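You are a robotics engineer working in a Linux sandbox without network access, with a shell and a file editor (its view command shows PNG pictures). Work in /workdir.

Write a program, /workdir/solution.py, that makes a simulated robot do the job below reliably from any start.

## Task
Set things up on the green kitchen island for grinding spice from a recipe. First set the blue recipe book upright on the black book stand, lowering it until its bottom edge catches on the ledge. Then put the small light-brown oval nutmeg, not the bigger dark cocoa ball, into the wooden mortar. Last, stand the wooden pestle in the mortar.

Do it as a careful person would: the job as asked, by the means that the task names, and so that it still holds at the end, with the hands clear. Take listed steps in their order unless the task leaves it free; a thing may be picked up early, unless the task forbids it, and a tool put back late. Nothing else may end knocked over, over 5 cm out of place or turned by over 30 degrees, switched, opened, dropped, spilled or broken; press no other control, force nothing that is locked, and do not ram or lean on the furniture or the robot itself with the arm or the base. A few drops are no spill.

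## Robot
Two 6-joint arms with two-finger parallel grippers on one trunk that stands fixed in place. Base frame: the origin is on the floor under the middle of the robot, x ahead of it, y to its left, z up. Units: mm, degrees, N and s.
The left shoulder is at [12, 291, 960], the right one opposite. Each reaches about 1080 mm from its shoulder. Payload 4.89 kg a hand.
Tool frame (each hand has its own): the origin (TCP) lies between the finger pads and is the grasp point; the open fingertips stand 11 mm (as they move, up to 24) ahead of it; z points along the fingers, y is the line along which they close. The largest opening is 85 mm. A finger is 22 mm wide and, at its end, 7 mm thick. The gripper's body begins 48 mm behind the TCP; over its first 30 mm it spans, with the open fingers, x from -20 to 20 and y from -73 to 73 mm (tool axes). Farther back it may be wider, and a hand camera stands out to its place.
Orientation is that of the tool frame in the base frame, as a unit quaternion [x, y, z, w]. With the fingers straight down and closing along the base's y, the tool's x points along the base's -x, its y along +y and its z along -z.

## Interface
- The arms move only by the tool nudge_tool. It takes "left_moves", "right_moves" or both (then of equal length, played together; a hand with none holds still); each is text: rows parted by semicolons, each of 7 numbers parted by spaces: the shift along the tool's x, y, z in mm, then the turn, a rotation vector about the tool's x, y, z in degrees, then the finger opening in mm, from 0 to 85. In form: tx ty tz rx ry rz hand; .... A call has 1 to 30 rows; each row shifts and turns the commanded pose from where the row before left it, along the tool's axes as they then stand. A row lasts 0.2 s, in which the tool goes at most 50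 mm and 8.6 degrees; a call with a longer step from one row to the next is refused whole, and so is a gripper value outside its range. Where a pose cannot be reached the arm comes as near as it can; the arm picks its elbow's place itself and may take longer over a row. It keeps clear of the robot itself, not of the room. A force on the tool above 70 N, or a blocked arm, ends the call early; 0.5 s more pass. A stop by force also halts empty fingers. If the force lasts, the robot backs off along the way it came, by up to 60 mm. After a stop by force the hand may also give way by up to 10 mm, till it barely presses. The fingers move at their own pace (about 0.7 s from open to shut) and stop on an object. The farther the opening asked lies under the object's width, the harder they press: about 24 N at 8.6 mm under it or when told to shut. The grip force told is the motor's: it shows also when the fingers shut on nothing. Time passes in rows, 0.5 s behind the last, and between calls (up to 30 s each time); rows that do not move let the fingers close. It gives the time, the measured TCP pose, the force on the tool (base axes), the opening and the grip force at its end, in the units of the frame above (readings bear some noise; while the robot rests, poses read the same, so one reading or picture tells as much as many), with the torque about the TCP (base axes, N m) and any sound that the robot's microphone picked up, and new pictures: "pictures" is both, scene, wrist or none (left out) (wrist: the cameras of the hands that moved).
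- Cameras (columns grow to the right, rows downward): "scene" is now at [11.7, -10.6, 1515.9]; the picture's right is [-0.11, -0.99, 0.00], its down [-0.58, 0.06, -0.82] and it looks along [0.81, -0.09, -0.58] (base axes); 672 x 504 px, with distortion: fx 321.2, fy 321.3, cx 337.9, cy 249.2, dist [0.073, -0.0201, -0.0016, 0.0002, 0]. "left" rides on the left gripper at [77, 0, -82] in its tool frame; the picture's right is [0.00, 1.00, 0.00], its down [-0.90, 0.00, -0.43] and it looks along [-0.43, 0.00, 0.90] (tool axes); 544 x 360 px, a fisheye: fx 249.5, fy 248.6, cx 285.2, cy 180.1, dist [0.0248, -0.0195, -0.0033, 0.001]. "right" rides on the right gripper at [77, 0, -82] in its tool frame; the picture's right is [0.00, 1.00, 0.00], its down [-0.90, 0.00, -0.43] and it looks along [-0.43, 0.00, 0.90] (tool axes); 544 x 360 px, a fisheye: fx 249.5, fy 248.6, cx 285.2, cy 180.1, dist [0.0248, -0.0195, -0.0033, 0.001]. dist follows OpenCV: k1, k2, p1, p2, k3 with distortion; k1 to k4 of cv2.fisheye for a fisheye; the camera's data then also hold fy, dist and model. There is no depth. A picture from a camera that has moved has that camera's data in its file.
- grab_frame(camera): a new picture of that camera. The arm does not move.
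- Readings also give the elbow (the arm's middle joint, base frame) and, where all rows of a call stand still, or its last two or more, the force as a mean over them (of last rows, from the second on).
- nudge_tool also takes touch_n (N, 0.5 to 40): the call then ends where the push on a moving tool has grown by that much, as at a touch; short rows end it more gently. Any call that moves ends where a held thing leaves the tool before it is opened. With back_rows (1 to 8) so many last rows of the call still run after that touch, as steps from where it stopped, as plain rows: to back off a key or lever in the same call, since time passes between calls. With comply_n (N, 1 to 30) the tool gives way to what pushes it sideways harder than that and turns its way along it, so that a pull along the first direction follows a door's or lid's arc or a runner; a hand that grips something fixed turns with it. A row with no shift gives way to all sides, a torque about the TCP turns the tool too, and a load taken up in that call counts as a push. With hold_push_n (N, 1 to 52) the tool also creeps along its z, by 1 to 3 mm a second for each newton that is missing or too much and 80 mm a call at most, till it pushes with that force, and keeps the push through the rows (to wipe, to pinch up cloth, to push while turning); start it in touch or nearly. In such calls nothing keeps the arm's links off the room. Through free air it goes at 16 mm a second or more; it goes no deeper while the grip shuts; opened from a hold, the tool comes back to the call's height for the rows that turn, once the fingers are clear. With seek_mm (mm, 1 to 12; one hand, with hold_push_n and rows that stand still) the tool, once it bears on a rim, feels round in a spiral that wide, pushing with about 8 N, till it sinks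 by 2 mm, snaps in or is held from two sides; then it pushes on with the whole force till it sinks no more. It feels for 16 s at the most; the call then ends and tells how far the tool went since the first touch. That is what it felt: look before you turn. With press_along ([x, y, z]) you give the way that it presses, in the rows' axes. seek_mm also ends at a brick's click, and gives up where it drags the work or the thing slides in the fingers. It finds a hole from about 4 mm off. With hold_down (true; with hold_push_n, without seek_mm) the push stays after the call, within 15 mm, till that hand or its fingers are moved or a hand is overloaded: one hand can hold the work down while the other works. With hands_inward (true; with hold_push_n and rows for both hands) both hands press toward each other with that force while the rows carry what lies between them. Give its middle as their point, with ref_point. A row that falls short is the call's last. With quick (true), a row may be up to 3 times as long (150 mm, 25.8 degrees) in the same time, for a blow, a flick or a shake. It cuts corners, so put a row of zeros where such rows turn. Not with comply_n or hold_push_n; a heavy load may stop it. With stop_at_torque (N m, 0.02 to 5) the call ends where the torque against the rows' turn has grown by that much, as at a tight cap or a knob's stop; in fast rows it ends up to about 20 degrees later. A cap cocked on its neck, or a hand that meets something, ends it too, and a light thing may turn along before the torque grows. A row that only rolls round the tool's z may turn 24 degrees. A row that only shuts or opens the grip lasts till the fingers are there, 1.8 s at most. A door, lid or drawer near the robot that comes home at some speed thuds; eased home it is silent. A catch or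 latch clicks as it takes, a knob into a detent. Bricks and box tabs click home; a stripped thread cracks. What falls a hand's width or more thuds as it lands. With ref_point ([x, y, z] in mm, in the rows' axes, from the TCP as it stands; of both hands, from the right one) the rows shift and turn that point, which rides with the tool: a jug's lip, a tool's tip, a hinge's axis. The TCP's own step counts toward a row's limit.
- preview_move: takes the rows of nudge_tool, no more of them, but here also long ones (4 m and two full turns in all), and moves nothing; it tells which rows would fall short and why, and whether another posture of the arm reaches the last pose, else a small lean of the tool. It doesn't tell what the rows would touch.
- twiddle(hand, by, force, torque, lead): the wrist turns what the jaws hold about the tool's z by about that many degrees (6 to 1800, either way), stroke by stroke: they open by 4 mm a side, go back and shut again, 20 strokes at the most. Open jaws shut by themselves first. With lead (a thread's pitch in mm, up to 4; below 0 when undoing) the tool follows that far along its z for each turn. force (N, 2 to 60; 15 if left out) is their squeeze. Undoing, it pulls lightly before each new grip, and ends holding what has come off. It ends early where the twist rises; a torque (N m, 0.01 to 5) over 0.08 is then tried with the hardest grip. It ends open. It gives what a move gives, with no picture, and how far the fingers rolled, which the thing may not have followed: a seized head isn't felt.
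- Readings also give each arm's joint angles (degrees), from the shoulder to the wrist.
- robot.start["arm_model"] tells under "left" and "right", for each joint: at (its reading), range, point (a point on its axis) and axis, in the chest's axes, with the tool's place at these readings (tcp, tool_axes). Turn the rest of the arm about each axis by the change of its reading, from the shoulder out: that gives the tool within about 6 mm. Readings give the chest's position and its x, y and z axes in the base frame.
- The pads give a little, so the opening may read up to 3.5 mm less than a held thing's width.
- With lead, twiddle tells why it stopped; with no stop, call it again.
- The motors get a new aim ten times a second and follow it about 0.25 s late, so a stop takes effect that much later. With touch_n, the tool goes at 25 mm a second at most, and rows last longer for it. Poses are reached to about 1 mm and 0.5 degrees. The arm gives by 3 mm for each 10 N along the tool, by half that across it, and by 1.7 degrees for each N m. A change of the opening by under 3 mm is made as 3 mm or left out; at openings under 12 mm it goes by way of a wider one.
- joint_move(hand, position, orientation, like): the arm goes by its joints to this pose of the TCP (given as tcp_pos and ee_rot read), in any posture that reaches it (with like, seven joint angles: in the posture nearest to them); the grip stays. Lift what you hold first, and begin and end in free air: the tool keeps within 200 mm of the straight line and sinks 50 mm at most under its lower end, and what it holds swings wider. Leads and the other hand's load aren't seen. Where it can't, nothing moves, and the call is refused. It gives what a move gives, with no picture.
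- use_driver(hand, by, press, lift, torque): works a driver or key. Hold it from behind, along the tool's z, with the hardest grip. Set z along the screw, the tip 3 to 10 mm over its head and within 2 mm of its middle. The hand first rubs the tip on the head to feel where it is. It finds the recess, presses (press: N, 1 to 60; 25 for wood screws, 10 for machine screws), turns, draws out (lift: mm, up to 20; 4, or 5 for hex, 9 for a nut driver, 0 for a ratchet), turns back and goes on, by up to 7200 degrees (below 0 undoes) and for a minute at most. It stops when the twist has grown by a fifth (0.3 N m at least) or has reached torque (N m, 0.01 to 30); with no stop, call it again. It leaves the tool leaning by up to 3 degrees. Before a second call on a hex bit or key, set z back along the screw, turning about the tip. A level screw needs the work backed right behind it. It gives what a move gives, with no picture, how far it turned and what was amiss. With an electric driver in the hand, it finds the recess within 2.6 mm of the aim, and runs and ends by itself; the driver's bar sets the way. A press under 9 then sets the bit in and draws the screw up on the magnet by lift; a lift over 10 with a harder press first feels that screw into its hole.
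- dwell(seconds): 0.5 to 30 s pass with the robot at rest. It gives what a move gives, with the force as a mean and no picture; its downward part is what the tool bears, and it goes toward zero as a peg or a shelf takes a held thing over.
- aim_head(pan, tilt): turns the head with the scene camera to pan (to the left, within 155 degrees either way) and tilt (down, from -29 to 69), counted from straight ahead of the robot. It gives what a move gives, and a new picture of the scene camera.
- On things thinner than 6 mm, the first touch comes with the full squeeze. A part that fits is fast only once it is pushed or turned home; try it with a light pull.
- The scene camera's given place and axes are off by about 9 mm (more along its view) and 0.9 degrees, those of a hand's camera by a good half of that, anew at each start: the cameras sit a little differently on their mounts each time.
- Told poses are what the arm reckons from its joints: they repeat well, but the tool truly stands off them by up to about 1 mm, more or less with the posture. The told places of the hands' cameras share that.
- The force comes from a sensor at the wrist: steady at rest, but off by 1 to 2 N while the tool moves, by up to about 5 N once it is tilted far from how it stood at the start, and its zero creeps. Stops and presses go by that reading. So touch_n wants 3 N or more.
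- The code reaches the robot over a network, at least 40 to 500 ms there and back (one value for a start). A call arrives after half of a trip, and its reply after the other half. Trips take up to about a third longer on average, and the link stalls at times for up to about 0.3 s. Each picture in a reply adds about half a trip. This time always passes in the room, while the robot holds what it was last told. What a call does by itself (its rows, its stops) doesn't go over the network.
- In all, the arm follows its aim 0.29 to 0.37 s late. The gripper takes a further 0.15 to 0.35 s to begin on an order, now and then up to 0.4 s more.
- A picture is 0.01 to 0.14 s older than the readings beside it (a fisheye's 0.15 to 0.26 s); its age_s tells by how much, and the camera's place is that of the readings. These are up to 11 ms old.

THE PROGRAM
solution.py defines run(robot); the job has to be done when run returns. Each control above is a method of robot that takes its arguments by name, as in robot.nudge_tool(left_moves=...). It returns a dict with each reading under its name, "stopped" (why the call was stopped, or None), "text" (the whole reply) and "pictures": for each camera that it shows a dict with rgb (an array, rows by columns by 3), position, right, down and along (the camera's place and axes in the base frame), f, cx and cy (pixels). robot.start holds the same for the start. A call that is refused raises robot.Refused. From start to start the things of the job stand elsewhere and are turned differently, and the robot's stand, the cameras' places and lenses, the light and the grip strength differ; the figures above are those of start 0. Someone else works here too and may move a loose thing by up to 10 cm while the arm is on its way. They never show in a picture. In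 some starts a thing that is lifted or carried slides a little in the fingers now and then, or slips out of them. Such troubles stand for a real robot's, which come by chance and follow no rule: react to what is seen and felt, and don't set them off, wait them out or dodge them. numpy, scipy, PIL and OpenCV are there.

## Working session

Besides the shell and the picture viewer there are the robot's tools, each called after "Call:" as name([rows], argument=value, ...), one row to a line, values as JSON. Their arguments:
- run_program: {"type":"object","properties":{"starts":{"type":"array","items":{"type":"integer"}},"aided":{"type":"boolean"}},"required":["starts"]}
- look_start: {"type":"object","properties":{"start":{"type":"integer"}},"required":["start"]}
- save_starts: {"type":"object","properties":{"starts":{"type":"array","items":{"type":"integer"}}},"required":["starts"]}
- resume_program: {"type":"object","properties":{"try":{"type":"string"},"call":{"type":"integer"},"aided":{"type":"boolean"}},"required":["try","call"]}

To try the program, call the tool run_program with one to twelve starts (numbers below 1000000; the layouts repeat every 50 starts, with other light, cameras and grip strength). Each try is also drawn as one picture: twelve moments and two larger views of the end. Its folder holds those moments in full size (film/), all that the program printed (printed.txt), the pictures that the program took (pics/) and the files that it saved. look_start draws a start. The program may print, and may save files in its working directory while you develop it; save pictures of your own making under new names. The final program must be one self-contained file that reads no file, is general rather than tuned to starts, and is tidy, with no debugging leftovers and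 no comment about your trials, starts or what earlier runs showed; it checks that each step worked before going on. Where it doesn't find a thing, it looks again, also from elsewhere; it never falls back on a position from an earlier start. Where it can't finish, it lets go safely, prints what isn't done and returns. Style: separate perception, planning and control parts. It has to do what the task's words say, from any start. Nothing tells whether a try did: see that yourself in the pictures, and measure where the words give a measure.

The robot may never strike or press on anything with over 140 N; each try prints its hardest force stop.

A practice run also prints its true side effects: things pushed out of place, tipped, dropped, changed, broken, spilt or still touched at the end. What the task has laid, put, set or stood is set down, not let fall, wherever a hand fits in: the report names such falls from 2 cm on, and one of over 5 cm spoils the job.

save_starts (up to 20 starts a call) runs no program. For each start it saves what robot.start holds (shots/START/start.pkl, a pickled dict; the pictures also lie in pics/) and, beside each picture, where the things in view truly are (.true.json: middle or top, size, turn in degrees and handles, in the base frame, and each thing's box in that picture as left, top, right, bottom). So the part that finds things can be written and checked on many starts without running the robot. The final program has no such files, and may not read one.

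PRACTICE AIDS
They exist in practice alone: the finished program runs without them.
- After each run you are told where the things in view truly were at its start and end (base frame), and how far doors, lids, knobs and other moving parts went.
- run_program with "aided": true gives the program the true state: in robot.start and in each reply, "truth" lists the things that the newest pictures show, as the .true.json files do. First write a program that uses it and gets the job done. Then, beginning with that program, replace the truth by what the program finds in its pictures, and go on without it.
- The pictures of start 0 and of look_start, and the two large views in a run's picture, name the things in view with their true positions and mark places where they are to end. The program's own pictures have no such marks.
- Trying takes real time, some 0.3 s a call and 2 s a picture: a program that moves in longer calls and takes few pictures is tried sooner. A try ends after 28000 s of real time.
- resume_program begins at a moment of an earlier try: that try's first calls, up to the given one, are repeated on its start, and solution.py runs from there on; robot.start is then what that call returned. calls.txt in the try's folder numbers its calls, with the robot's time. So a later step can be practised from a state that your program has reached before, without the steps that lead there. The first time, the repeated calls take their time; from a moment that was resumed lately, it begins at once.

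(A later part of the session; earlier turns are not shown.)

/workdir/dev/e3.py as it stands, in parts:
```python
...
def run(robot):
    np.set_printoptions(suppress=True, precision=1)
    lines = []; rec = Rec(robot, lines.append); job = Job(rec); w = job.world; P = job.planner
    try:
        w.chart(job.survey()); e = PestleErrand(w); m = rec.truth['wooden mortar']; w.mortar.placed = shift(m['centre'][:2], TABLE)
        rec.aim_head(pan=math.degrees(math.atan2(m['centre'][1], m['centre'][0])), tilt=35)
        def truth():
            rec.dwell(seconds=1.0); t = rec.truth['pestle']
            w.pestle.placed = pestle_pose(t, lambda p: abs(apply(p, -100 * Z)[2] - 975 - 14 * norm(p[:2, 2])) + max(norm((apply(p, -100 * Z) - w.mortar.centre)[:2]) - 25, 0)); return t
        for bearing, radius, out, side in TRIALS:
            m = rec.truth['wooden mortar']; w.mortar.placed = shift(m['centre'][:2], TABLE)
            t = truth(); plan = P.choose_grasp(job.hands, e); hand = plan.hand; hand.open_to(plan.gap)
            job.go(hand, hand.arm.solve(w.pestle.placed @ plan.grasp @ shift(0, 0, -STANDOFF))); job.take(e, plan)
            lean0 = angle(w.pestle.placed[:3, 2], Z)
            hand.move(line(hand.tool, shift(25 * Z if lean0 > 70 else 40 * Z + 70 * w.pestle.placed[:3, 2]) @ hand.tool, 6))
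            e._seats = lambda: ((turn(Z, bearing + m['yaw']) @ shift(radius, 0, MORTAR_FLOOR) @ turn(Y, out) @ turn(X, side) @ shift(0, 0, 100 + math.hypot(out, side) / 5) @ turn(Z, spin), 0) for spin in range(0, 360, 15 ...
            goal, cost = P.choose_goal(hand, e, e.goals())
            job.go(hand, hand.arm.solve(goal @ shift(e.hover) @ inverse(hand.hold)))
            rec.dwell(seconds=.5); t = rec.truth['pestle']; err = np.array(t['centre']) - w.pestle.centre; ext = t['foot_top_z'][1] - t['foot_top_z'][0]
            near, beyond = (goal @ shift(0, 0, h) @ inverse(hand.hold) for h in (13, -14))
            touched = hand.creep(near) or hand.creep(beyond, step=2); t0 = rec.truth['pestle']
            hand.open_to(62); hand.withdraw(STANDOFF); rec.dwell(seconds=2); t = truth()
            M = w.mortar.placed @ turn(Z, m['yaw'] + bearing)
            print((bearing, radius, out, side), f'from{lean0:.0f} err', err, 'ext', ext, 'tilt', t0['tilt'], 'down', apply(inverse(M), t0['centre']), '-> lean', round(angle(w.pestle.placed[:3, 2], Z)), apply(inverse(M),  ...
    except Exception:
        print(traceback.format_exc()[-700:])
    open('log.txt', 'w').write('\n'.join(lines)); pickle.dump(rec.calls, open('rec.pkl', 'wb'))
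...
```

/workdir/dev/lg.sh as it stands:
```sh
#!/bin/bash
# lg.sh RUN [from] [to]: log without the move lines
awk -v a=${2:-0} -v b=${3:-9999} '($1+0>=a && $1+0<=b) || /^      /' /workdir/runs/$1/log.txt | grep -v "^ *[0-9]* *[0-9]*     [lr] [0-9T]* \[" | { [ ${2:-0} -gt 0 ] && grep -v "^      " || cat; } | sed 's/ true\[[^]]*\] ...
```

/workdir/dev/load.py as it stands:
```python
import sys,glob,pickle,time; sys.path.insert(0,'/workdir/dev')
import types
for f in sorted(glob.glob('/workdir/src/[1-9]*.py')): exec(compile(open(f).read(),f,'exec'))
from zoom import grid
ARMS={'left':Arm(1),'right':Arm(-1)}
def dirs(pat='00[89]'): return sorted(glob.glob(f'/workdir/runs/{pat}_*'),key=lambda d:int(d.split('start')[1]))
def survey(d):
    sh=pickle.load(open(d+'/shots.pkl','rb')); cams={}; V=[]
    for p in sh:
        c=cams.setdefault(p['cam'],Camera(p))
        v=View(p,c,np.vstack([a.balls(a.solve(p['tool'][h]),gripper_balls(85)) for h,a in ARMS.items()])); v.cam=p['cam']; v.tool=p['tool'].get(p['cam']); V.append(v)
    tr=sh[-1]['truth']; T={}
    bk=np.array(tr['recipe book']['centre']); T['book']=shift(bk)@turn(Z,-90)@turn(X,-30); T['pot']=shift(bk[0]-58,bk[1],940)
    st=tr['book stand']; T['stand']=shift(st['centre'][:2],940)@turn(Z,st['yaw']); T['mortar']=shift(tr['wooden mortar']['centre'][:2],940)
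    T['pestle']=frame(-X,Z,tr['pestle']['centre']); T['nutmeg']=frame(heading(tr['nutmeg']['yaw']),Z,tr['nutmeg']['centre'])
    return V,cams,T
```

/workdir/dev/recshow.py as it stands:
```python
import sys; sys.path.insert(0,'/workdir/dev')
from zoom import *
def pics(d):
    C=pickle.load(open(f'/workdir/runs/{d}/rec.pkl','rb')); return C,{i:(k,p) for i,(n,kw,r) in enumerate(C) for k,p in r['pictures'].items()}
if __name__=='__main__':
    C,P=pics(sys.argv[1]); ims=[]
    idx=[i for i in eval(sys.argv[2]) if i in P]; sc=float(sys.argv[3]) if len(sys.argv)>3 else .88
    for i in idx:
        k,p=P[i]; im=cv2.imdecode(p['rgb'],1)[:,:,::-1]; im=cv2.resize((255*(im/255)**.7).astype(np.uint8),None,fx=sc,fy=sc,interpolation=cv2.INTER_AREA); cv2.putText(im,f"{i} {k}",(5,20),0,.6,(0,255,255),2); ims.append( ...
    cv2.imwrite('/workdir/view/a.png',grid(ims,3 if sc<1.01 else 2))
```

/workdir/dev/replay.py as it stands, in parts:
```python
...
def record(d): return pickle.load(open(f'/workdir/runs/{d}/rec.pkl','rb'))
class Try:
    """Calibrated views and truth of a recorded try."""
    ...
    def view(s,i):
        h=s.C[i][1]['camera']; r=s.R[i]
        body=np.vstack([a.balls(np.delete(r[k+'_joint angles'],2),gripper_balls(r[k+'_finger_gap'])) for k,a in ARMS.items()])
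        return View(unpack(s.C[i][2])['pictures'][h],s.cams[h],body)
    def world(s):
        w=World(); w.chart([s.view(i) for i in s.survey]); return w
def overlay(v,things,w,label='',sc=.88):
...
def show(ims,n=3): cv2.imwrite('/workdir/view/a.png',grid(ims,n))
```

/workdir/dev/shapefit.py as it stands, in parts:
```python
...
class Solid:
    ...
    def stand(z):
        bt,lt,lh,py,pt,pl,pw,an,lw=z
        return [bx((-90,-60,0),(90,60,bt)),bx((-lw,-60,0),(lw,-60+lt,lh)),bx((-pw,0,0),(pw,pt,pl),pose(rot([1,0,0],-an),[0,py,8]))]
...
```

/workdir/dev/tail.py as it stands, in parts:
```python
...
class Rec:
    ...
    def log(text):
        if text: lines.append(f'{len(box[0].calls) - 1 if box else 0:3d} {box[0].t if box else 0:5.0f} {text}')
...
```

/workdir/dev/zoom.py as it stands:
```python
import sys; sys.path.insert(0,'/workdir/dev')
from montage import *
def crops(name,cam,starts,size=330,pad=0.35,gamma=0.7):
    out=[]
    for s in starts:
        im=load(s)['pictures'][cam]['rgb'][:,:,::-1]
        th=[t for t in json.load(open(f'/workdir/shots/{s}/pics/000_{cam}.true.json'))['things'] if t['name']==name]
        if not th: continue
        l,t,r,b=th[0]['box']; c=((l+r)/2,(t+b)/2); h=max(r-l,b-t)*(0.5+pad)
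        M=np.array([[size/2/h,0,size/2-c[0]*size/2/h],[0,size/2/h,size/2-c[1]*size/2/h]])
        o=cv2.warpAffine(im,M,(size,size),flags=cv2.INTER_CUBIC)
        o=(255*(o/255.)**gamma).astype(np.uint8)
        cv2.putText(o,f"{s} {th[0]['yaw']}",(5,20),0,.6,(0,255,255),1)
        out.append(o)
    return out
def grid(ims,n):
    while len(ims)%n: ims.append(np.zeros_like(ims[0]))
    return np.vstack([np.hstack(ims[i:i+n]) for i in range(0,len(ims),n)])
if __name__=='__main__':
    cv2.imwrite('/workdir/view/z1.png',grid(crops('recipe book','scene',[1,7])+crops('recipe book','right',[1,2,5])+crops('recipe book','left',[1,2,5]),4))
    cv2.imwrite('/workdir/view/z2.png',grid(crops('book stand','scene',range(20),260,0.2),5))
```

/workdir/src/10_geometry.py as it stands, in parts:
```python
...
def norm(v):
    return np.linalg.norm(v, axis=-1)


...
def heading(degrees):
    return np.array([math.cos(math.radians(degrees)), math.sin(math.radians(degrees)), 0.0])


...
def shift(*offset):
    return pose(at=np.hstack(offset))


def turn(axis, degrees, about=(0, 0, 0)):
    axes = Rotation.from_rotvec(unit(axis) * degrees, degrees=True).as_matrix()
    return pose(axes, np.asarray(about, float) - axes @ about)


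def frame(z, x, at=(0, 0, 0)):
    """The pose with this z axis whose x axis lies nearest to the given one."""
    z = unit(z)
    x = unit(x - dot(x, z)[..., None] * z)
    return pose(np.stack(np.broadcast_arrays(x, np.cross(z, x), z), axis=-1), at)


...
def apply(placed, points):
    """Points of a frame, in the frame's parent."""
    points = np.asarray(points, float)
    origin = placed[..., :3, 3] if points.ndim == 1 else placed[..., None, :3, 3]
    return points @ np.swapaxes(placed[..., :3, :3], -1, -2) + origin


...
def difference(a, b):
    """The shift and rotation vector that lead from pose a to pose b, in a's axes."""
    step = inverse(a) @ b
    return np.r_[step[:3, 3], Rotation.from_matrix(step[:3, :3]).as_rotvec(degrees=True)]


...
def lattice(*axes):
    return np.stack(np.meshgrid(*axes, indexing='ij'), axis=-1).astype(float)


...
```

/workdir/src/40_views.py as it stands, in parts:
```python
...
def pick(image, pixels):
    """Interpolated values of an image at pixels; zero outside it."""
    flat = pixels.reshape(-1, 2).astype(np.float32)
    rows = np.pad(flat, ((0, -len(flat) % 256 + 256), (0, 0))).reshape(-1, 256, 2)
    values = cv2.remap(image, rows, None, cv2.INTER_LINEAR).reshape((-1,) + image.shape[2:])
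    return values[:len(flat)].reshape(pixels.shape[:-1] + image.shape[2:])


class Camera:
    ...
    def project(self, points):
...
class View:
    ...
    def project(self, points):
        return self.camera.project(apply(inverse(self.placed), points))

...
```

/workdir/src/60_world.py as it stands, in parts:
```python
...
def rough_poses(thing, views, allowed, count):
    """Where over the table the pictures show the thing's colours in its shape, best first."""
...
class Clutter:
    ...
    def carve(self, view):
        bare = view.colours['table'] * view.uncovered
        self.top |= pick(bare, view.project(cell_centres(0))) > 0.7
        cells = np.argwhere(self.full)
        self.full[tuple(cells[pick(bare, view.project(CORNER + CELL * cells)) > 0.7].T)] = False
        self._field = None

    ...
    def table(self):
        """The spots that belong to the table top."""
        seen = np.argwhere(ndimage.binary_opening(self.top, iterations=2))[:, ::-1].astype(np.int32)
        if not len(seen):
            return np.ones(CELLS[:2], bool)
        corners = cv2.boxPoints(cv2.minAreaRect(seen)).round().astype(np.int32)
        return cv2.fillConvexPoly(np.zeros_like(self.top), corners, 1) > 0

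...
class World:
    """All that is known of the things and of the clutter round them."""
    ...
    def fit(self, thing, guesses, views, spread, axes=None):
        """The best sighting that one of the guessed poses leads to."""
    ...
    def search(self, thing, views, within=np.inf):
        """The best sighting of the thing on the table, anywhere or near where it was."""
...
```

```bash
cd /workdir; dev/lg.sh 015_start7 28
```

```text
 31 82 locate book v2 True [0.68/187] err[ 3 1 -3] yaw-90.0 tilt12 up30
 33 92 PRINT Trying again: the fingers met something on their way to the book.
 35 92 locate book v2 True [0.71/150] err[ 3 0 -3] yaw-90.0 tilt12 up30
 35 92 PICK_UP book
 35 92 grasp right cost63 gap26 at[46 0 94] z[-0.87 0. -0.5 ] phi-60 s-1
 40 98 locate book v2 True [0.72/174] err[ 0 0 -2] yaw-90.0 tilt12 up29
 40 98 PICK_UP book
 40 98 grasp left cost80 gap26 at[-46 0 94] z[ 0.87 0. -0.5 ] phi60 s-1
 46 115 locate book v2 True [0.67/214] err[ 1 -1 -1] yaw-90.0 tilt12 up29
 49 125 SET_DOWN book
 49 125 goal costinf at[ 0 -5 118] up21
 49 125 PASS_OVER book
 49 125 pass right cost18 gap40 at[62 0 73] z[-0.97 0. -0.26] phi-75 s1
 55 144 follow [0.31/232 0.68/222] [-5.7 -0.2 4.4 0.8 -8.8 0.7] err[ 1 1 -1] yaw-93.0 tilt8
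 55 144 pass right cost16 gap40 at[62 0 73] z[-0.97 0. -0.26] phi-75 s1
 57 151 follow [0.70/321 0.70/321] [-0. 0.1 0.1 0. -0. -0.4] err[ 0 1 -1] yaw-93.0 tilt8
 62 169 SET_DOWN book
 62 169 goal cost69 at[ 0 -22 122] up12
 69 197 locate stand v2 True [0.43/110 0.74/128] err[ 0 -4 0] yaw-37.0 tilt0 up0
 69 197 follow [0.71/184 0.71/186] [ 1.1 0. -0.8 -0. -0.3 -0.5] err[ 1 -1 1] yaw145.0 tilt9
 69 197 goal costinf at[ 0 -5 118] up21
 69 197 PASS_OVER book
 69 197 pass left cost22 gap40 at[-62 0 73] z[ 1. 0. -0.] phi90 s-1
 74 215 follow [0.85/187 0.85/187] [-2. 0.7 0.1 -0.1 -0.6 -0.1] err[ 0 -1 -1] yaw-150.0 tilt2
 74 215 pass left cost18 gap40 at[-62 0 73] z[ 0.97 0. -0.26] phi75 s1
 76 222 follow [0.80/240 0.80/240] [-0.1 0.2 -0. 0.3 0. 0.2] err[ 0 0 -1] yaw-150.0 tilt2
 82 243 SET_DOWN book
 82 243 goal cost13 at[ 0 -22 122] up12
 86 254 locate stand v2 True [0.70/235] err[0 1 0] yaw-37.0 tilt0 up0
 86 254 follow [0.80/175 0.78/173] [ 1. -0.3 3.3 0.1 -0.2 0.7] err[-1 -1 2] yaw-71.0 tilt45
 86 254 goal cost10 at[ 0 -22 122] up12
 89 260 locate stand v2 True [0.58/127 0.22/161] err[1 1 0] yaw-37.0 tilt0 up0
 89 260 follow [0.71/165 0.73/161] [ 2.6 -0.1 2.1 0.2 0.7 -0. ] err[-1 0 2] yaw-36.0 tilt6
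 89 260 goal cost7 at[ 0 -22 122] up12
 93 266 locate stand v2 True [0.57/127 0.17/164] err[2 0 0] yaw-37.0 tilt0 up0
 93 266 follow [0.75/120 0.75/119] [ 0.3 0.1 0.1 -0. 0.2 0. ] err[-2 0 1] yaw-35.0 tilt6
 97 272 locate book v2 True [0.59/190 0.59/190 0.65/291] err[1 0 0] yaw-37.0 tilt7 up26
 97 272 PICK_UP nutmeg
 97 272 grasp left cost21 gap46 at[16 0 0] z[-1. 0. 0.] phi-90 s-1
102 287 locate nutmeg v2 True [0.79/80] err[-1 0 0] yaw44.0 tilt0 up90 pep3/5.1
107 301 SET_DOWN nutmeg
107 301 goal cost13 at[ 0 24 49] up78
112 315 locate mortar v2 True [0.51/149 0.50/149] err[ 0 -2 0] yaw-73.0 tilt0 up0 pep3/4.1
112 315 goal cost12 at[ 0 24 49] up78
115 320 locate mortar v2 True [0.58/143 0.58/143] err[ 0 -2 0] yaw-73.0 tilt0 up0 pep10/56.9
115 320 goal cost11 at[ 0 24 49] up78
119 330 locate mortar v2 True [0.59/76 0.60/76] err[ 1 -4 0] yaw-74.0 tilt0 up0 pep-21/136.1
123 336 locate nutmeg v2 False [0.29/79 0.00/1 0.27/29] err[ -1 18 -98] yaw148.0 tilt23 up78 pep-21/136.1
125 341 locate nutmeg v3 False [0.36/110 0.00/0 0.32/94] err[ 25 -67 -170] yaw-152.0 tilt45 up78 pep-21/136.1
127 345 locate nutmeg v4 False [0.28/120 0.04/63 0.34/82] err[ 25 -67 -170] yaw-152.0 tilt45 up78 pep-21/136.1
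129 348 locate nutmeg v5 False [0.32/170 0.04/55 0.24/159] err[ 16 -60 -174] yaw-153.0 tilt41 up78 pep-21/136.1
131 353 SURVEY 
159 416 locate nutmeg v12 True [0.32/23 0.81/231 0.34/121] err[-3 1 0] yaw121.0 tilt149 up90 pep-20/111.4
159 416 PICK_UP nutmeg
159 416 grasp left cost12 gap46 at[16 0 0] z[-1. 0. 0.] phi-90 s1
164 432 locate nutmeg v2 True [0.79/79] err[-1 1 0] yaw121.0 tilt149 up90 pep-20/89.1
169 446 SET_DOWN nutmeg
169 446 goal cost9 at[ 0 24 49] up78
174 462 locate mortar v2 True [0.65/93] err[0 2 0] yaw-74.0 tilt0 up0 pep-20/71.3
174 462 goal cost8 at[ 0 24 49] up78
177 465 locate mortar v2 True [0.67/82] err[0 0 0] yaw-74.0 tilt0 up0 pep-15/75.4
177 465 goal cost6 at[ 0 24 49] up78
181 474 locate mortar v2 True [0.57/50 0.58/51] err[-2 -4 0] yaw-74.0 tilt0 up0 pep-15/60.3
185 481 locate nutmeg v2 True [0.24/74 0.00/1 0.41/46] err[-1 -2 0] yaw-144.0 tilt148 up90 pep-13/71.0
185 481 PICK_UP pestle
185 481 grasp left cost48 gap38 at[ 8 0 63] z[-0.71 0. -0.71] phi-45 s1
192 506 locate pestle v2 True [0.69/142] err[-2 1 -1] yaw-180.0 tilt9 up91 pep-9/68.1
195 516 SET_DOWN pestle
195 516 goal cost3 at[ -3 -19 135] up0
201 536 locate mortar v2 True [0.62/145 0.62/145] err[-1 0 0] yaw-74.0 tilt0 up0 pep-9/59.4
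201 536 follow [0.57/71 0.56/88 0.54/96] [ 0.3 -0.1 0.6 0.2 -0.2 0.2] err[-2 -2 -1] yaw-151.0 tilt64
201 536 goal cost2 at[ -6 -18 135] up0
204 545 locate mortar v2 True [0.65/80] err[ 3 -4 0] yaw-74.0 tilt0 up0 pep-9/47.5
204 545 follow [0.51/78 0.48/88 0.48/86] [ 0.5 -0.2 0.7 -0. 0. -0.1] err[ 2 -1 1] yaw-31.0 tilt89
204 545 goal cost0 at[-10 -16 135] up0
207 549 locate mortar v2 True [0.62/81] err[ 3 -4 0] yaw-74.0 tilt0 up0 pep-9/38.0
207 549 follow [0.46/70 0.47/80 0.48/80] [-0. -0.1 0.1 -0. -0. -0. ] err[ 1 -1 1] yaw-17.0 tilt89
207 549 goal cost0 at[-10 -16 135] up0
211 558 locate mortar v2 True [0.61/86 0.62/86] err[ 1 -2 0] yaw-74.0 tilt0 up0 pep-9/30.4
211 558 follow [0.37/54 0.30/45 0.29/81] [ 0.2 -0.1 0.1 -0. 0.1 -0. ] err[ 1 -2 1] yaw-51.0 tilt89
215 565 locate pestle v2 False [0.12/126 0.30/19 0.31/130] err[-5 17 28] yaw-86.0 tilt68 up0 pep-9/30.4
217 571 locate pestle v3 False [0.09/188 0.29/42 0.31/162] err[-5 17 28] yaw-86.0 tilt68 up0 pep-9/30.4
219 578 locate pestle v4 True [0.10/247 0.21/101 0.47/229] err[-1 -2 0] yaw-86.0 tilt68 up52 pep-9/24.3
219 578 PICK_UP pestle
219 578 grasp left cost21 gap50 at[-11 0 38] z[ 0.97 0. -0.26] phi75 s-1
225 600 locate pestle v2 True [0.46/105 0.21/51 0.46/105] err[-1 -7 -9] yaw-86.0 tilt68 up48 pep-9/19.5
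225 600 PICK_UP pestle
225 600 grasp right cost23 gap50 at[-3 -6 57] z[ 0.48 0.84 -0.26] phi62 s0
231 619 locate pestle v2 True [0.46/116 0.20/37 0.46/117] err[-1 -5 -3] yaw-86.0 tilt68 up51 pep-9/15.6
234 630 SET_DOWN pestle
234 630 goal cost2 at[-10 -16 135] up0
238 638 locate mortar v2 True [0.70/124] err[-3 0 0] yaw-74.0 tilt0 up0 pep-9/12.5
238 638 follow [0.35/70 0.38/67 0.37/69] [ 0.6 -0.1 0.2 0.1 0.1 -0.1] err[-2 -2 2] yaw-85.0 tilt74
238 638 goal cost3 at[ -6 -18 135] up0
242 649 locate mortar v2 True [0.77/99] err[-3 -1 0] yaw-74.0 tilt0 up0 pep-9/10.0
242 649 follow [0.47/99 0.52/99 0.52/99] [ 3.9 0.1 -0.1 -0. -1.6 0.1] err[-2 0 -2] yaw-149.0 tilt93
242 649 goal cost0 at[ -3 -19 135] up0
245 653 locate mortar v2 True [0.77/99] err[-3 -1 0] yaw-74.0 tilt0 up0 pep-9/8.0
245 653 follow [0.51/103 0.52/102 0.53/101] [-0.3 -0.1 0. 0. -0.2 -0.1] err[-1 -1 -1] yaw-159.0 tilt91
245 653 goal cost0 at[ -3 -19 135] up0
249 662 locate mortar v2 True [0.61/133 0.62/133] err[-3 -1 0] yaw-74.0 tilt0 up0 pep-9/6.4
249 662 follow [0.33/91 0.32/89 0.36/89] [ 0.3 0.1 -0.4 -0. 0.1 0. ] err[-2 -1 -1] yaw-112.0 tilt91
253 670 locate pestle v2 False [0.38/109 0.28/19 0.42/108] err[-3 -2 -1] yaw-130.0 tilt90 up0 pep-9/6.4
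255 677 locate pestle v3 True [0.45/175 0.34/48 0.47/173] err[-1 -1 -2] yaw-130.0 tilt90 up3 pep-9/5.1
```

```bash
cd /workdir; cut -c1-150 runs/015_start7/log.txt | awk '($1>=26 && $1<=34) || ($1>=116 && $1<=124) || ($1>=131 && $1<=133)|| ($1>=208 && $1<=213)'; cut -c1-150 runs/015_start4/log.txt | awk '($1>=41 && $1<=46)'
cd dev; python - <<'EOF'
from replay import *
C=record('015_start7')
for i in list(range(119,124))+list(range(207,215)):
    for t in C[i][2].get('truth') or []:
        if t['name']==('nutmeg' if i<200 else 'pestle'): print(i,t['centre'],t['yaw'],t['tilt'],t['foot_top_z'])
EOF
```

```text
 26    55     l 19 [ 399  450 1350] g85.0/85.2 0.1N F[0.6, 0.2, -0.5] 
 26    55 chart 0.77/498 0.37/656 0.80/352 0.71/920 0.85/335 0.86/257
 26    55 PICK_UP recipe book
 26    55   grasp right cost60 gap40 at[46  0 94] z[-0.87  0.   -0.5 ] phi-60 s-1
 27    71     r 1 [ 400 -450 1349] g40.0/40.4 0.0N F[0.2, 0.0, 0.2] 
 28    76     r 19 [ 756 -415 1169] g40.0/40.4 0.0N F[1.8, -2.0, 5.6] 
 29    82     l 25 [ 572 -215 1178] g85.0/85.2 0.2N F[1.7, 1.5, -2.6] 
 31    82   locate recipe book v2 True [0.68/187] err[ 3  1 -3] true[ 688 -290 1048] yaw-90.0 tilt12 up30
 32    88     r 24T [ 737 -339 1131] g40.0/40.4 0.1N F[2.0, -1.8, 5.8] stopped in row 24 (right hand): the force on the tool changed by as much as was
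 33    92     r 13 [ 754 -414 1167] g40.0/40.4 0.2N F[2.1, -1.9, 5.3] 
 33    92 PRINT Trying again: the fingers met something on their way to the recipe book.
116   327     l 22T [ 848  301 1020] g17.5/20.0 5.6N F[-0.5, -1.7, -0.6] 
117   330     l 16T [ 848  305 1002] g17.5/19.6 4.9N F[-0.3, -1.0, 0.8] stopped in row 13 (left hand): the force on the tool changed by as much as was
119   330   locate mortar v2 True [0.59/76 0.60/76] err[ 1 -4  0] true[848 285 993] yaw-74.0 tilt0 up0 pep-21/136.1
120   333     l 1 [ 848  305 1001] g26.0/26.0 0.0N F[-1.8, -1.6, 0.1] 
121   336     l 14 [ 849  286 1089] g26.0/26.0 0.4N F[-0.2, -1.1, -1.4] 
123   336   locate nutmeg v2 False [0.29/79 0.00/1 0.27/29] err[ -1  18 -98] true[ 849  291 1084] yaw148.0 tilt23 up78 pep-21/136.1
124   341     l 13 [ 824  375 1162] g26.0/26.0 0.1N F[-0.5, 0.3, 0.2] 
131   353 SURVEY 
132   355     r 1 [ 690  253 1077] g85.0/85.2 0.0N F[2.1, 0.7, 2.3] 
133   361     r 25 [ 520 -369 1364] g85.0/85.2 0.0N F[0.6, 1.2, 0.5] 
208   555     l 21T [ 833  269 1150] g0.00/26.8 36.7N F[1.1, 0.9, -4.4] 
209   558     l 14T [ 833  269 1140] g0.00/26.8 36.3N F[1.1, 0.4, -1.6] stopped in row 9 (left hand): the force on the tool changed by as much as was 
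211   558   locate mortar v2 True [0.61/86 0.62/86] err[ 1 -2  0] true[848 285 993] yaw-74.0 tilt0 up0 pep-9/30.4
211   558   follow [0.37/54 0.30/45 0.29/81] [ 0.2 -0.1  0.1 -0.   0.1 -0. ] err[ 1 -2  1] true[ 840  267 1075] yaw-51.0 tilt89
212   562     l 1 [ 833  269 1139] g62.0/62.0 0.0N F[0.8, 0.1, -2.0] 
213   565     l 14 [ 778  302 1202] g62.0/62.0 0.1N F[1.2, 0.4, -2.9] 
 41   124     l 17 [ 458  -20 1395] g40.0/39.6 0.0N F[-0.8, -1.5, 0.7] 
 42   124   follow [0.54/258 0.54/255 0.53/255] [-0.5 -0.1  0.4 -0.2  0.2 -0.2] err[-1  1  0] true[ 522 -130 1258] yaw-61.0 tilt18
 43   132     l 24T [ 491  -75 1332] g40.0/39.6 0.1N F[-0.7, -2.0, 0.8] 
 44   133     l 1 [ 491  -75 1330] g0.00/16.0 22.6N F[-1.2, -2.0, 1.3] 
 45   134     r 1 [ 544 -169 1355] g40.0/40.8 0.0N F[0.2, -1.1, 4.0] 
 46   137     r 14 [ 580 -234 1374] g40.0/40.8 0.0N F[-0.2, -1.0, 3.4] 
 46   137 PRINT Trying again: the right arm did not get there: it fell short.
 46   137 SET_DOWN recipe book
 46   137   goal cost95 at[  0 -22 122] up12
 46   137 PASS_OVER recipe book
 46   137   pass right cost142 gap40 at[46  0 73] z[-0.97  0.   -0.26] phi-75 s1
119 [849.0, 308.0, 987.0] 89.0 11 [974.0, 1000.0]
120 [848.0, 310.0, 996.0] 148.0 23 [980.0, 1011.0]
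121 [849.0, 291.0, 1084.0] 148.0 23 [1068.0, 1099.0]
122 [849.0, 291.0, 1084.0] 148.0 23 [1068.0, 1099.0]
123 [849.0, 291.0, 1084.0] 148.0 23 [1068.0, 1099.0]
207 [840.0, 265.0, 1166.0] -17.0 89 [1066.0, 1267.0]
208 [840.0, 266.0, 1086.0] -18.0 89 [986.0, 1187.0]
209 [840.0, 267.0, 1075.0] -51.0 89 [975.0, 1176.0]
210 [840.0, 267.0, 1075.0] -51.0 89 [975.0, 1176.0]
211 [840.0, 267.0, 1075.0] -51.0 89 [975.0, 1176.0]
212 [839.0, 254.0, 1075.0] -88.0 87 [972.0, 1178.0]
213 [846.0, 248.0, 1048.0] -86.0 68 [961.0, 1134.0]
214 [846.0, 248.0, 1048.0] -86.0 68 [961.0, 1134.0]
```

```bash
cd /workdir; python dev/recshow.py 015_start7 "[118,119,122,123,210,211]" 0.88
```

```text
(no output)
```

View /workdir/view/a.png

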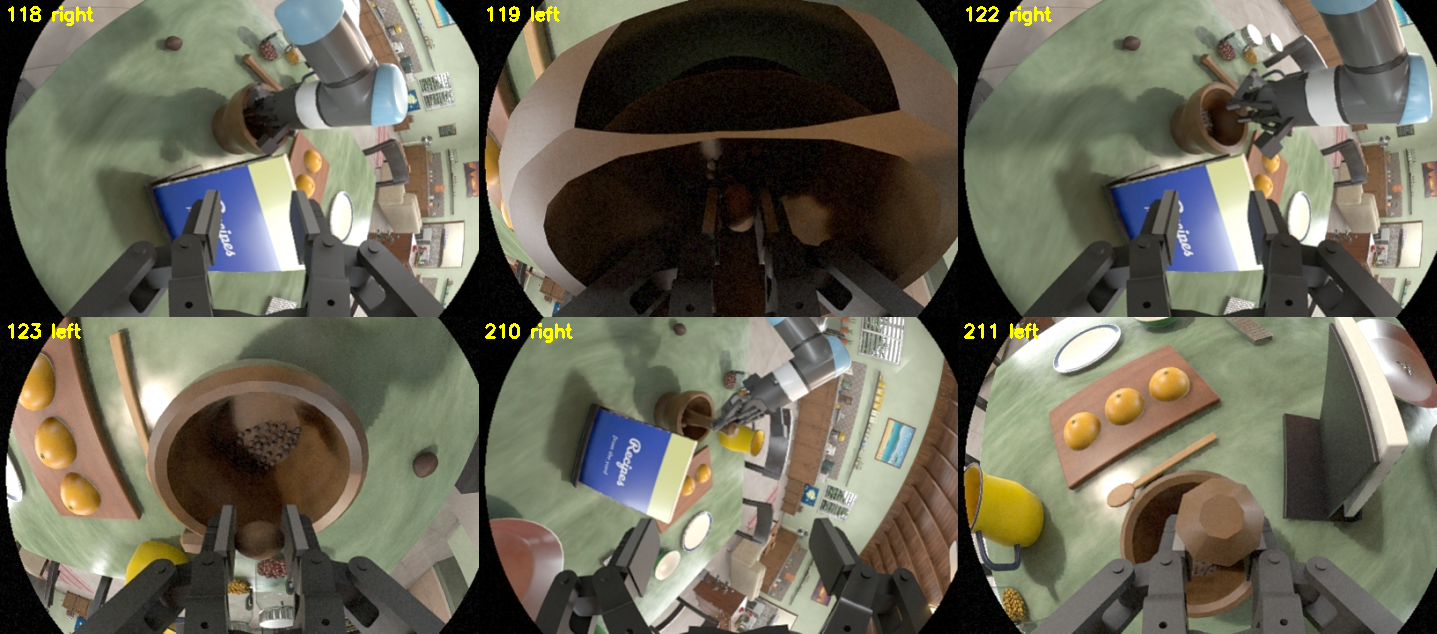

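```bash
cd /workdir/dev; cat > t13.py <<'EOF'
from replay import *
ims=[]
for d,idx in eval(sys.argv[1]):
    T=Try(d)
    for i in idx:
        v=T.view(i); m=T.truths[i]['wooden mortar']; M=shift(m['centre'][:2],940)@turn(Z,m['yaw'])
        g=lattice(np.arange(50,-50,-.35),np.arange(-50,50,.35),[37])[:,:,0][...,[1,0,2]]
        im=pick(v.rgb,v.project(apply(M,g)))[:,:,::-1]; im=np.ascontiguousarray((255*np.clip(im/np.percentile(im,97),0,1)**.7).astype(np.uint8))
        for r in (19,40): cv2.circle(im,(143,143),int(r/.35),(0,255,0),1)
        cv2.putText(im,f"{d[4:]} {i}",(5,20),0,.6,(0,255,255),2); ims.append(im)
show(ims,5)
EOF
python t13.py "[('015_start7',[115,123,177,185,192]),('015_start1',[68,76]),('015_start4',[130,138]),('015_start6',[i for i in Try('015_start6').shots if 74<i<88 and record('015_start6')[i][1]['camera']=='left'])]"
```

```text
(no output)
```

View /workdir/view/a.png

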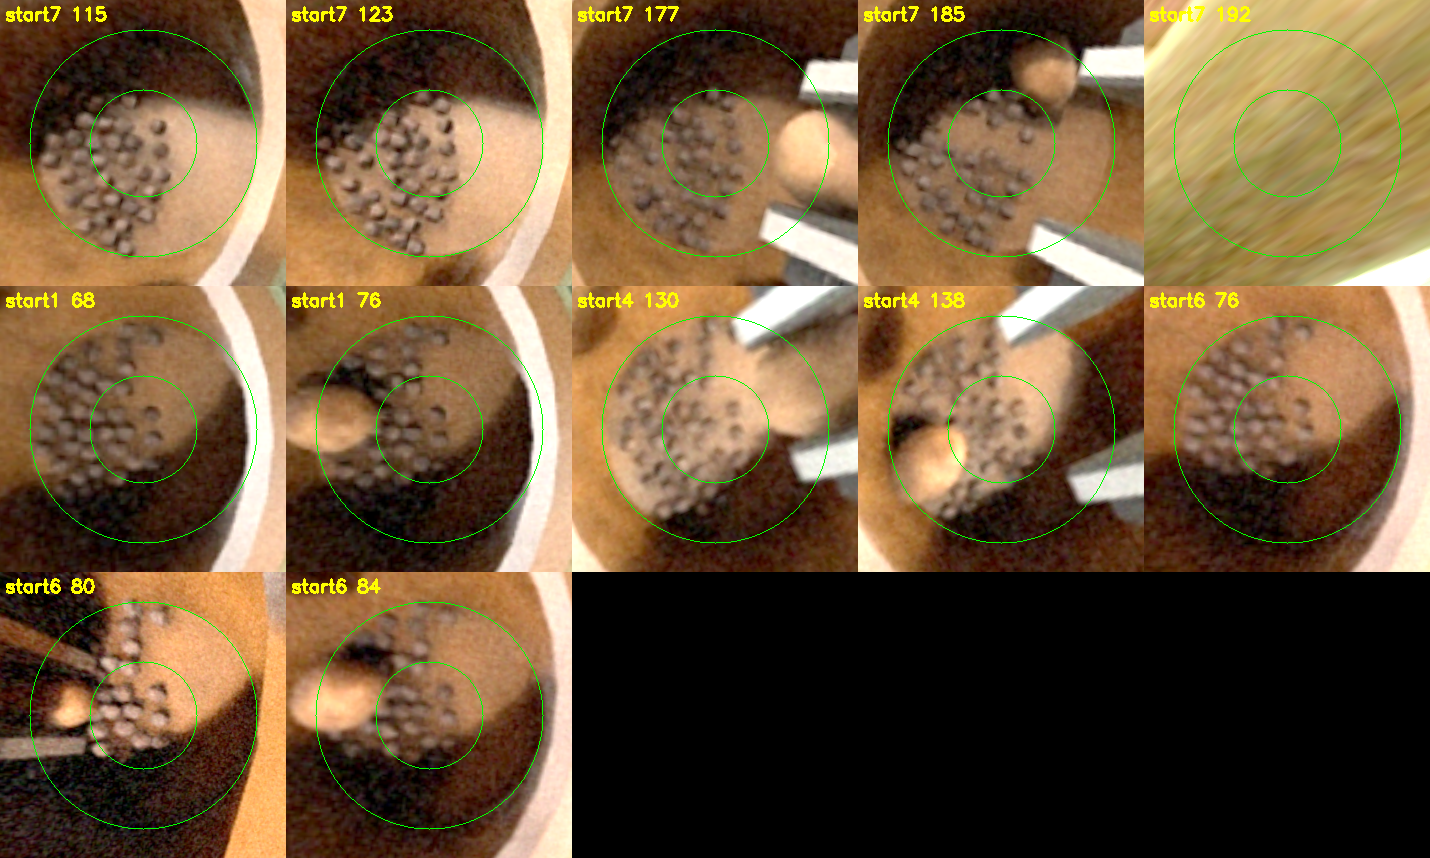

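```bash
cd /workdir
cd dev; cat >> replay.py <<'EOF'
def true_world(T,i,w):
    """Puts the things of w where the truth has them at call i (book and pestle by fitting from a rough pose)."""
    tr=T.truths[i]; s=tr['book stand']; w.stand.placed=shift(s['centre'][:2],940)@turn(Z,s['yaw']); w.mortar.placed=shift(tr['wooden mortar']['centre'][:2],940)
    b=tr['recipe book']
    if norm(np.subtract(b['centre'],s['centre']))<80:
        w.book.placed=shift(b['centre'])@turn(Z,b['yaw'])@turn(X,-(18+b['tilt']*(1 if b['centre'][2]<1062 else -1)))
    p=tr['pestle']
    if abs(p['centre'][2]-1075)<3: w.pestle.placed=shift(p['centre'])
    n=tr['nutmeg']; w.nutmeg.placed=frame(heading(n['yaw']),Z,n['centre'])
EOF
python - <<'EOF'
from replay import *
ims=[]
T=Try('015_start7'); w=T.world(); V=sorted([T.view(i) for i in T.survey],key=lambda v:norm(v.eye-w.stand.centre))
print(difference(w.stand.placed,shift(853,61,940)@turn(Z,-37)))
ims+=[overlay(v,[w.stand],w,'7') for v in V[:3]]
T=Try('015_start3'); w=T.world(); true_world(T,47,w)
ims+=[overlay(T.view(i),[w.stand],w,f'3 {i}') for i in (46,47,55)]
T=Try('015_start1'); w=T.world(); true_world(T,100,w)
ims+=[overlay(T.view(i),[w.pestle],w,f'1 {i}') for i in (99,100)]+[overlay(T.view(76),[w.nutmeg],w,'1 76')]
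show(ims)
EOF
```

```text
[-6.51713650e-01 -2.69515640e+00  5.35430220e-02  1.15425430e-06
 -2.28720837e-06 -1.79821025e+02]
```

View /workdir/view/a.png

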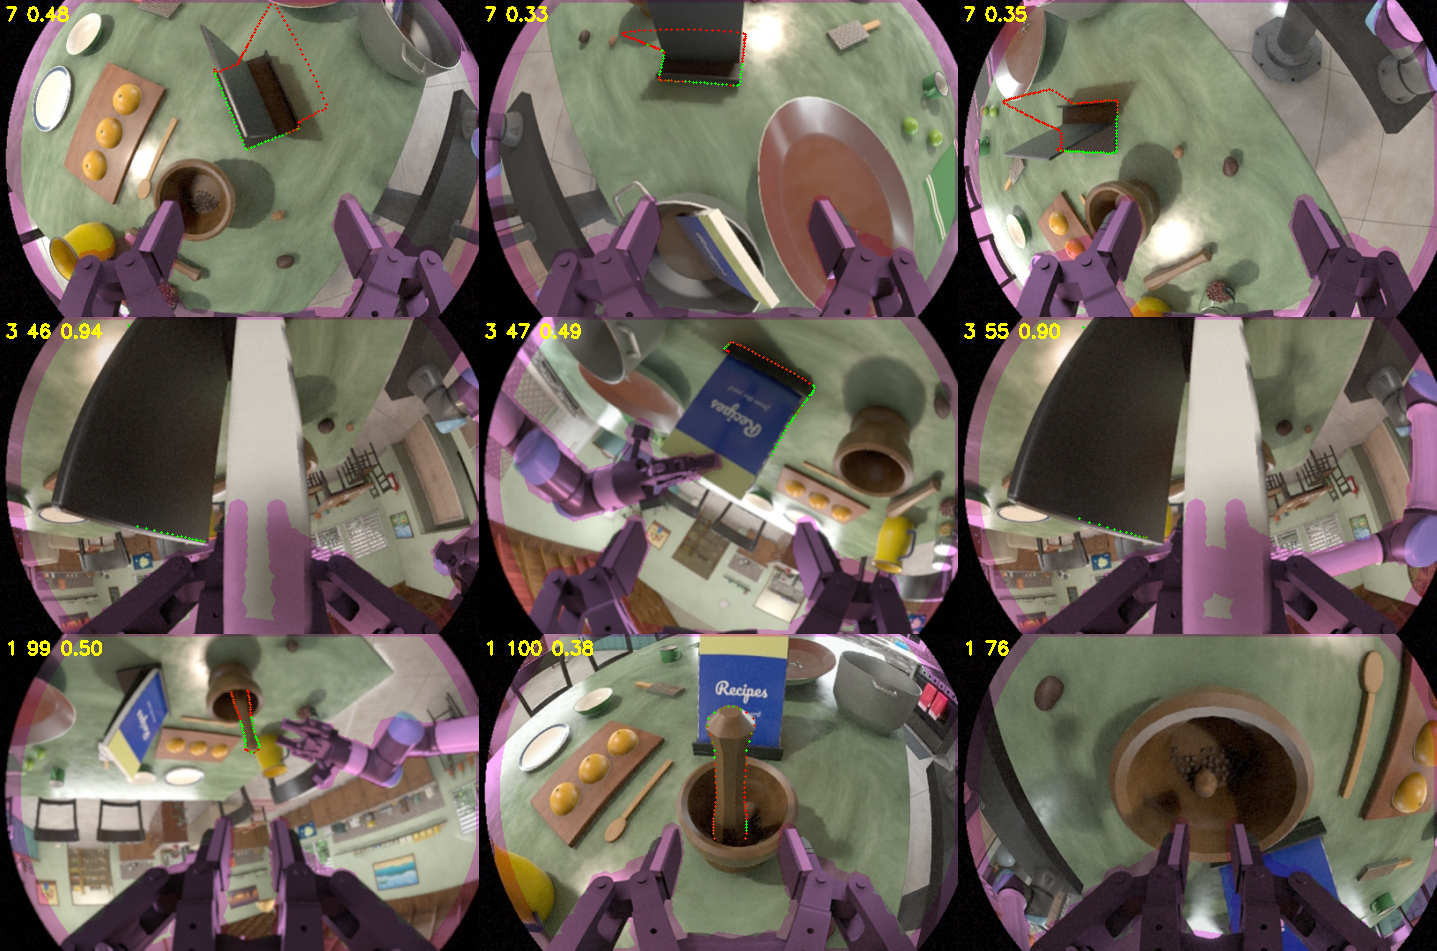

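```bash
cd /workdir/dev; python - <<'EOF'
from replay import *
np.set_printoptions(suppress=True,precision=0)
T=Try('015_start7'); V=[T.view(i) for i in T.survey]; w=World()
for v in V: w.clutter.carve(v)
w.mortar.placed=w.search(w.mortar,V).placed
true=shift(853,61,940)@turn(Z,-37)
for g in rough_poses(w.stand,V,w.clutter.table(),24):
    s=w.fit(w.stand,[g],V,w.stand.spread); print(difference(true,g)[[0,1,5]],difference(true,s.placed)[[0,1,5]],round(s.rating,2))
EOF
```

```text
[-17. -19. -23.] [ -8. -26. -20.] 0.17
[-11. -14. 112.] [ -7. -11. 120.] 0.17
[-19. -30.  52.] [-15. -17.  45.] 0.14
[ -1.  13. 157.] [  3.  17. 158.] 0.16
[ -36.    7. -113.] [-36. -20. -99.] 0.17
[  -3.    2. -158.] [ -1.  -3. 180.] 0.37
[-30. -29. -68.] [-31. -18. -90.] 0.26
[ 28. -25.  67.] [ 22. -23.  81.] 0.13
[ 31.  -3. 112.] [  0.  -4. 118.] 0.17
[ 9.  0. 22.] [-1. -2.  0.] 0.61
[-52. -26.  97.] [-31. -32.  90.] 0.22
[  15.    5. -113.] [  -4.   -4. -125.] 0.15
[-19. -30. 157.] [ -5. -32. 158.] 0.16
[ -12.   55. -173.] [  -1.   50. -180.] 0.21
[  7. -11. -68.] [ -2. -12. -58.] 0.12
[-20.  39.  67.] [-16.  53.  65.] 0.12
[ -25.  -35. -143.] [  -8.  -39. -152.] 0.11
[-15.  32. -23.] [  7.  27. -15.] 0.21
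[ 23. -19. 157.] [ -4.  -4. 168.] 0.16
[-22.  27.  22.] [ 0. 24. 21.] 0.17
[-65. -35.  52.] [-68. -25.  46.] 0.1
[  21.  -30. -158.] [  -1.  -30. -160.] 0.15
[ 31.  37. 157.] [  7.  29. 154.] 0.15
[-71. -40. -68.] [-67. -38. -68.] 0.1
```

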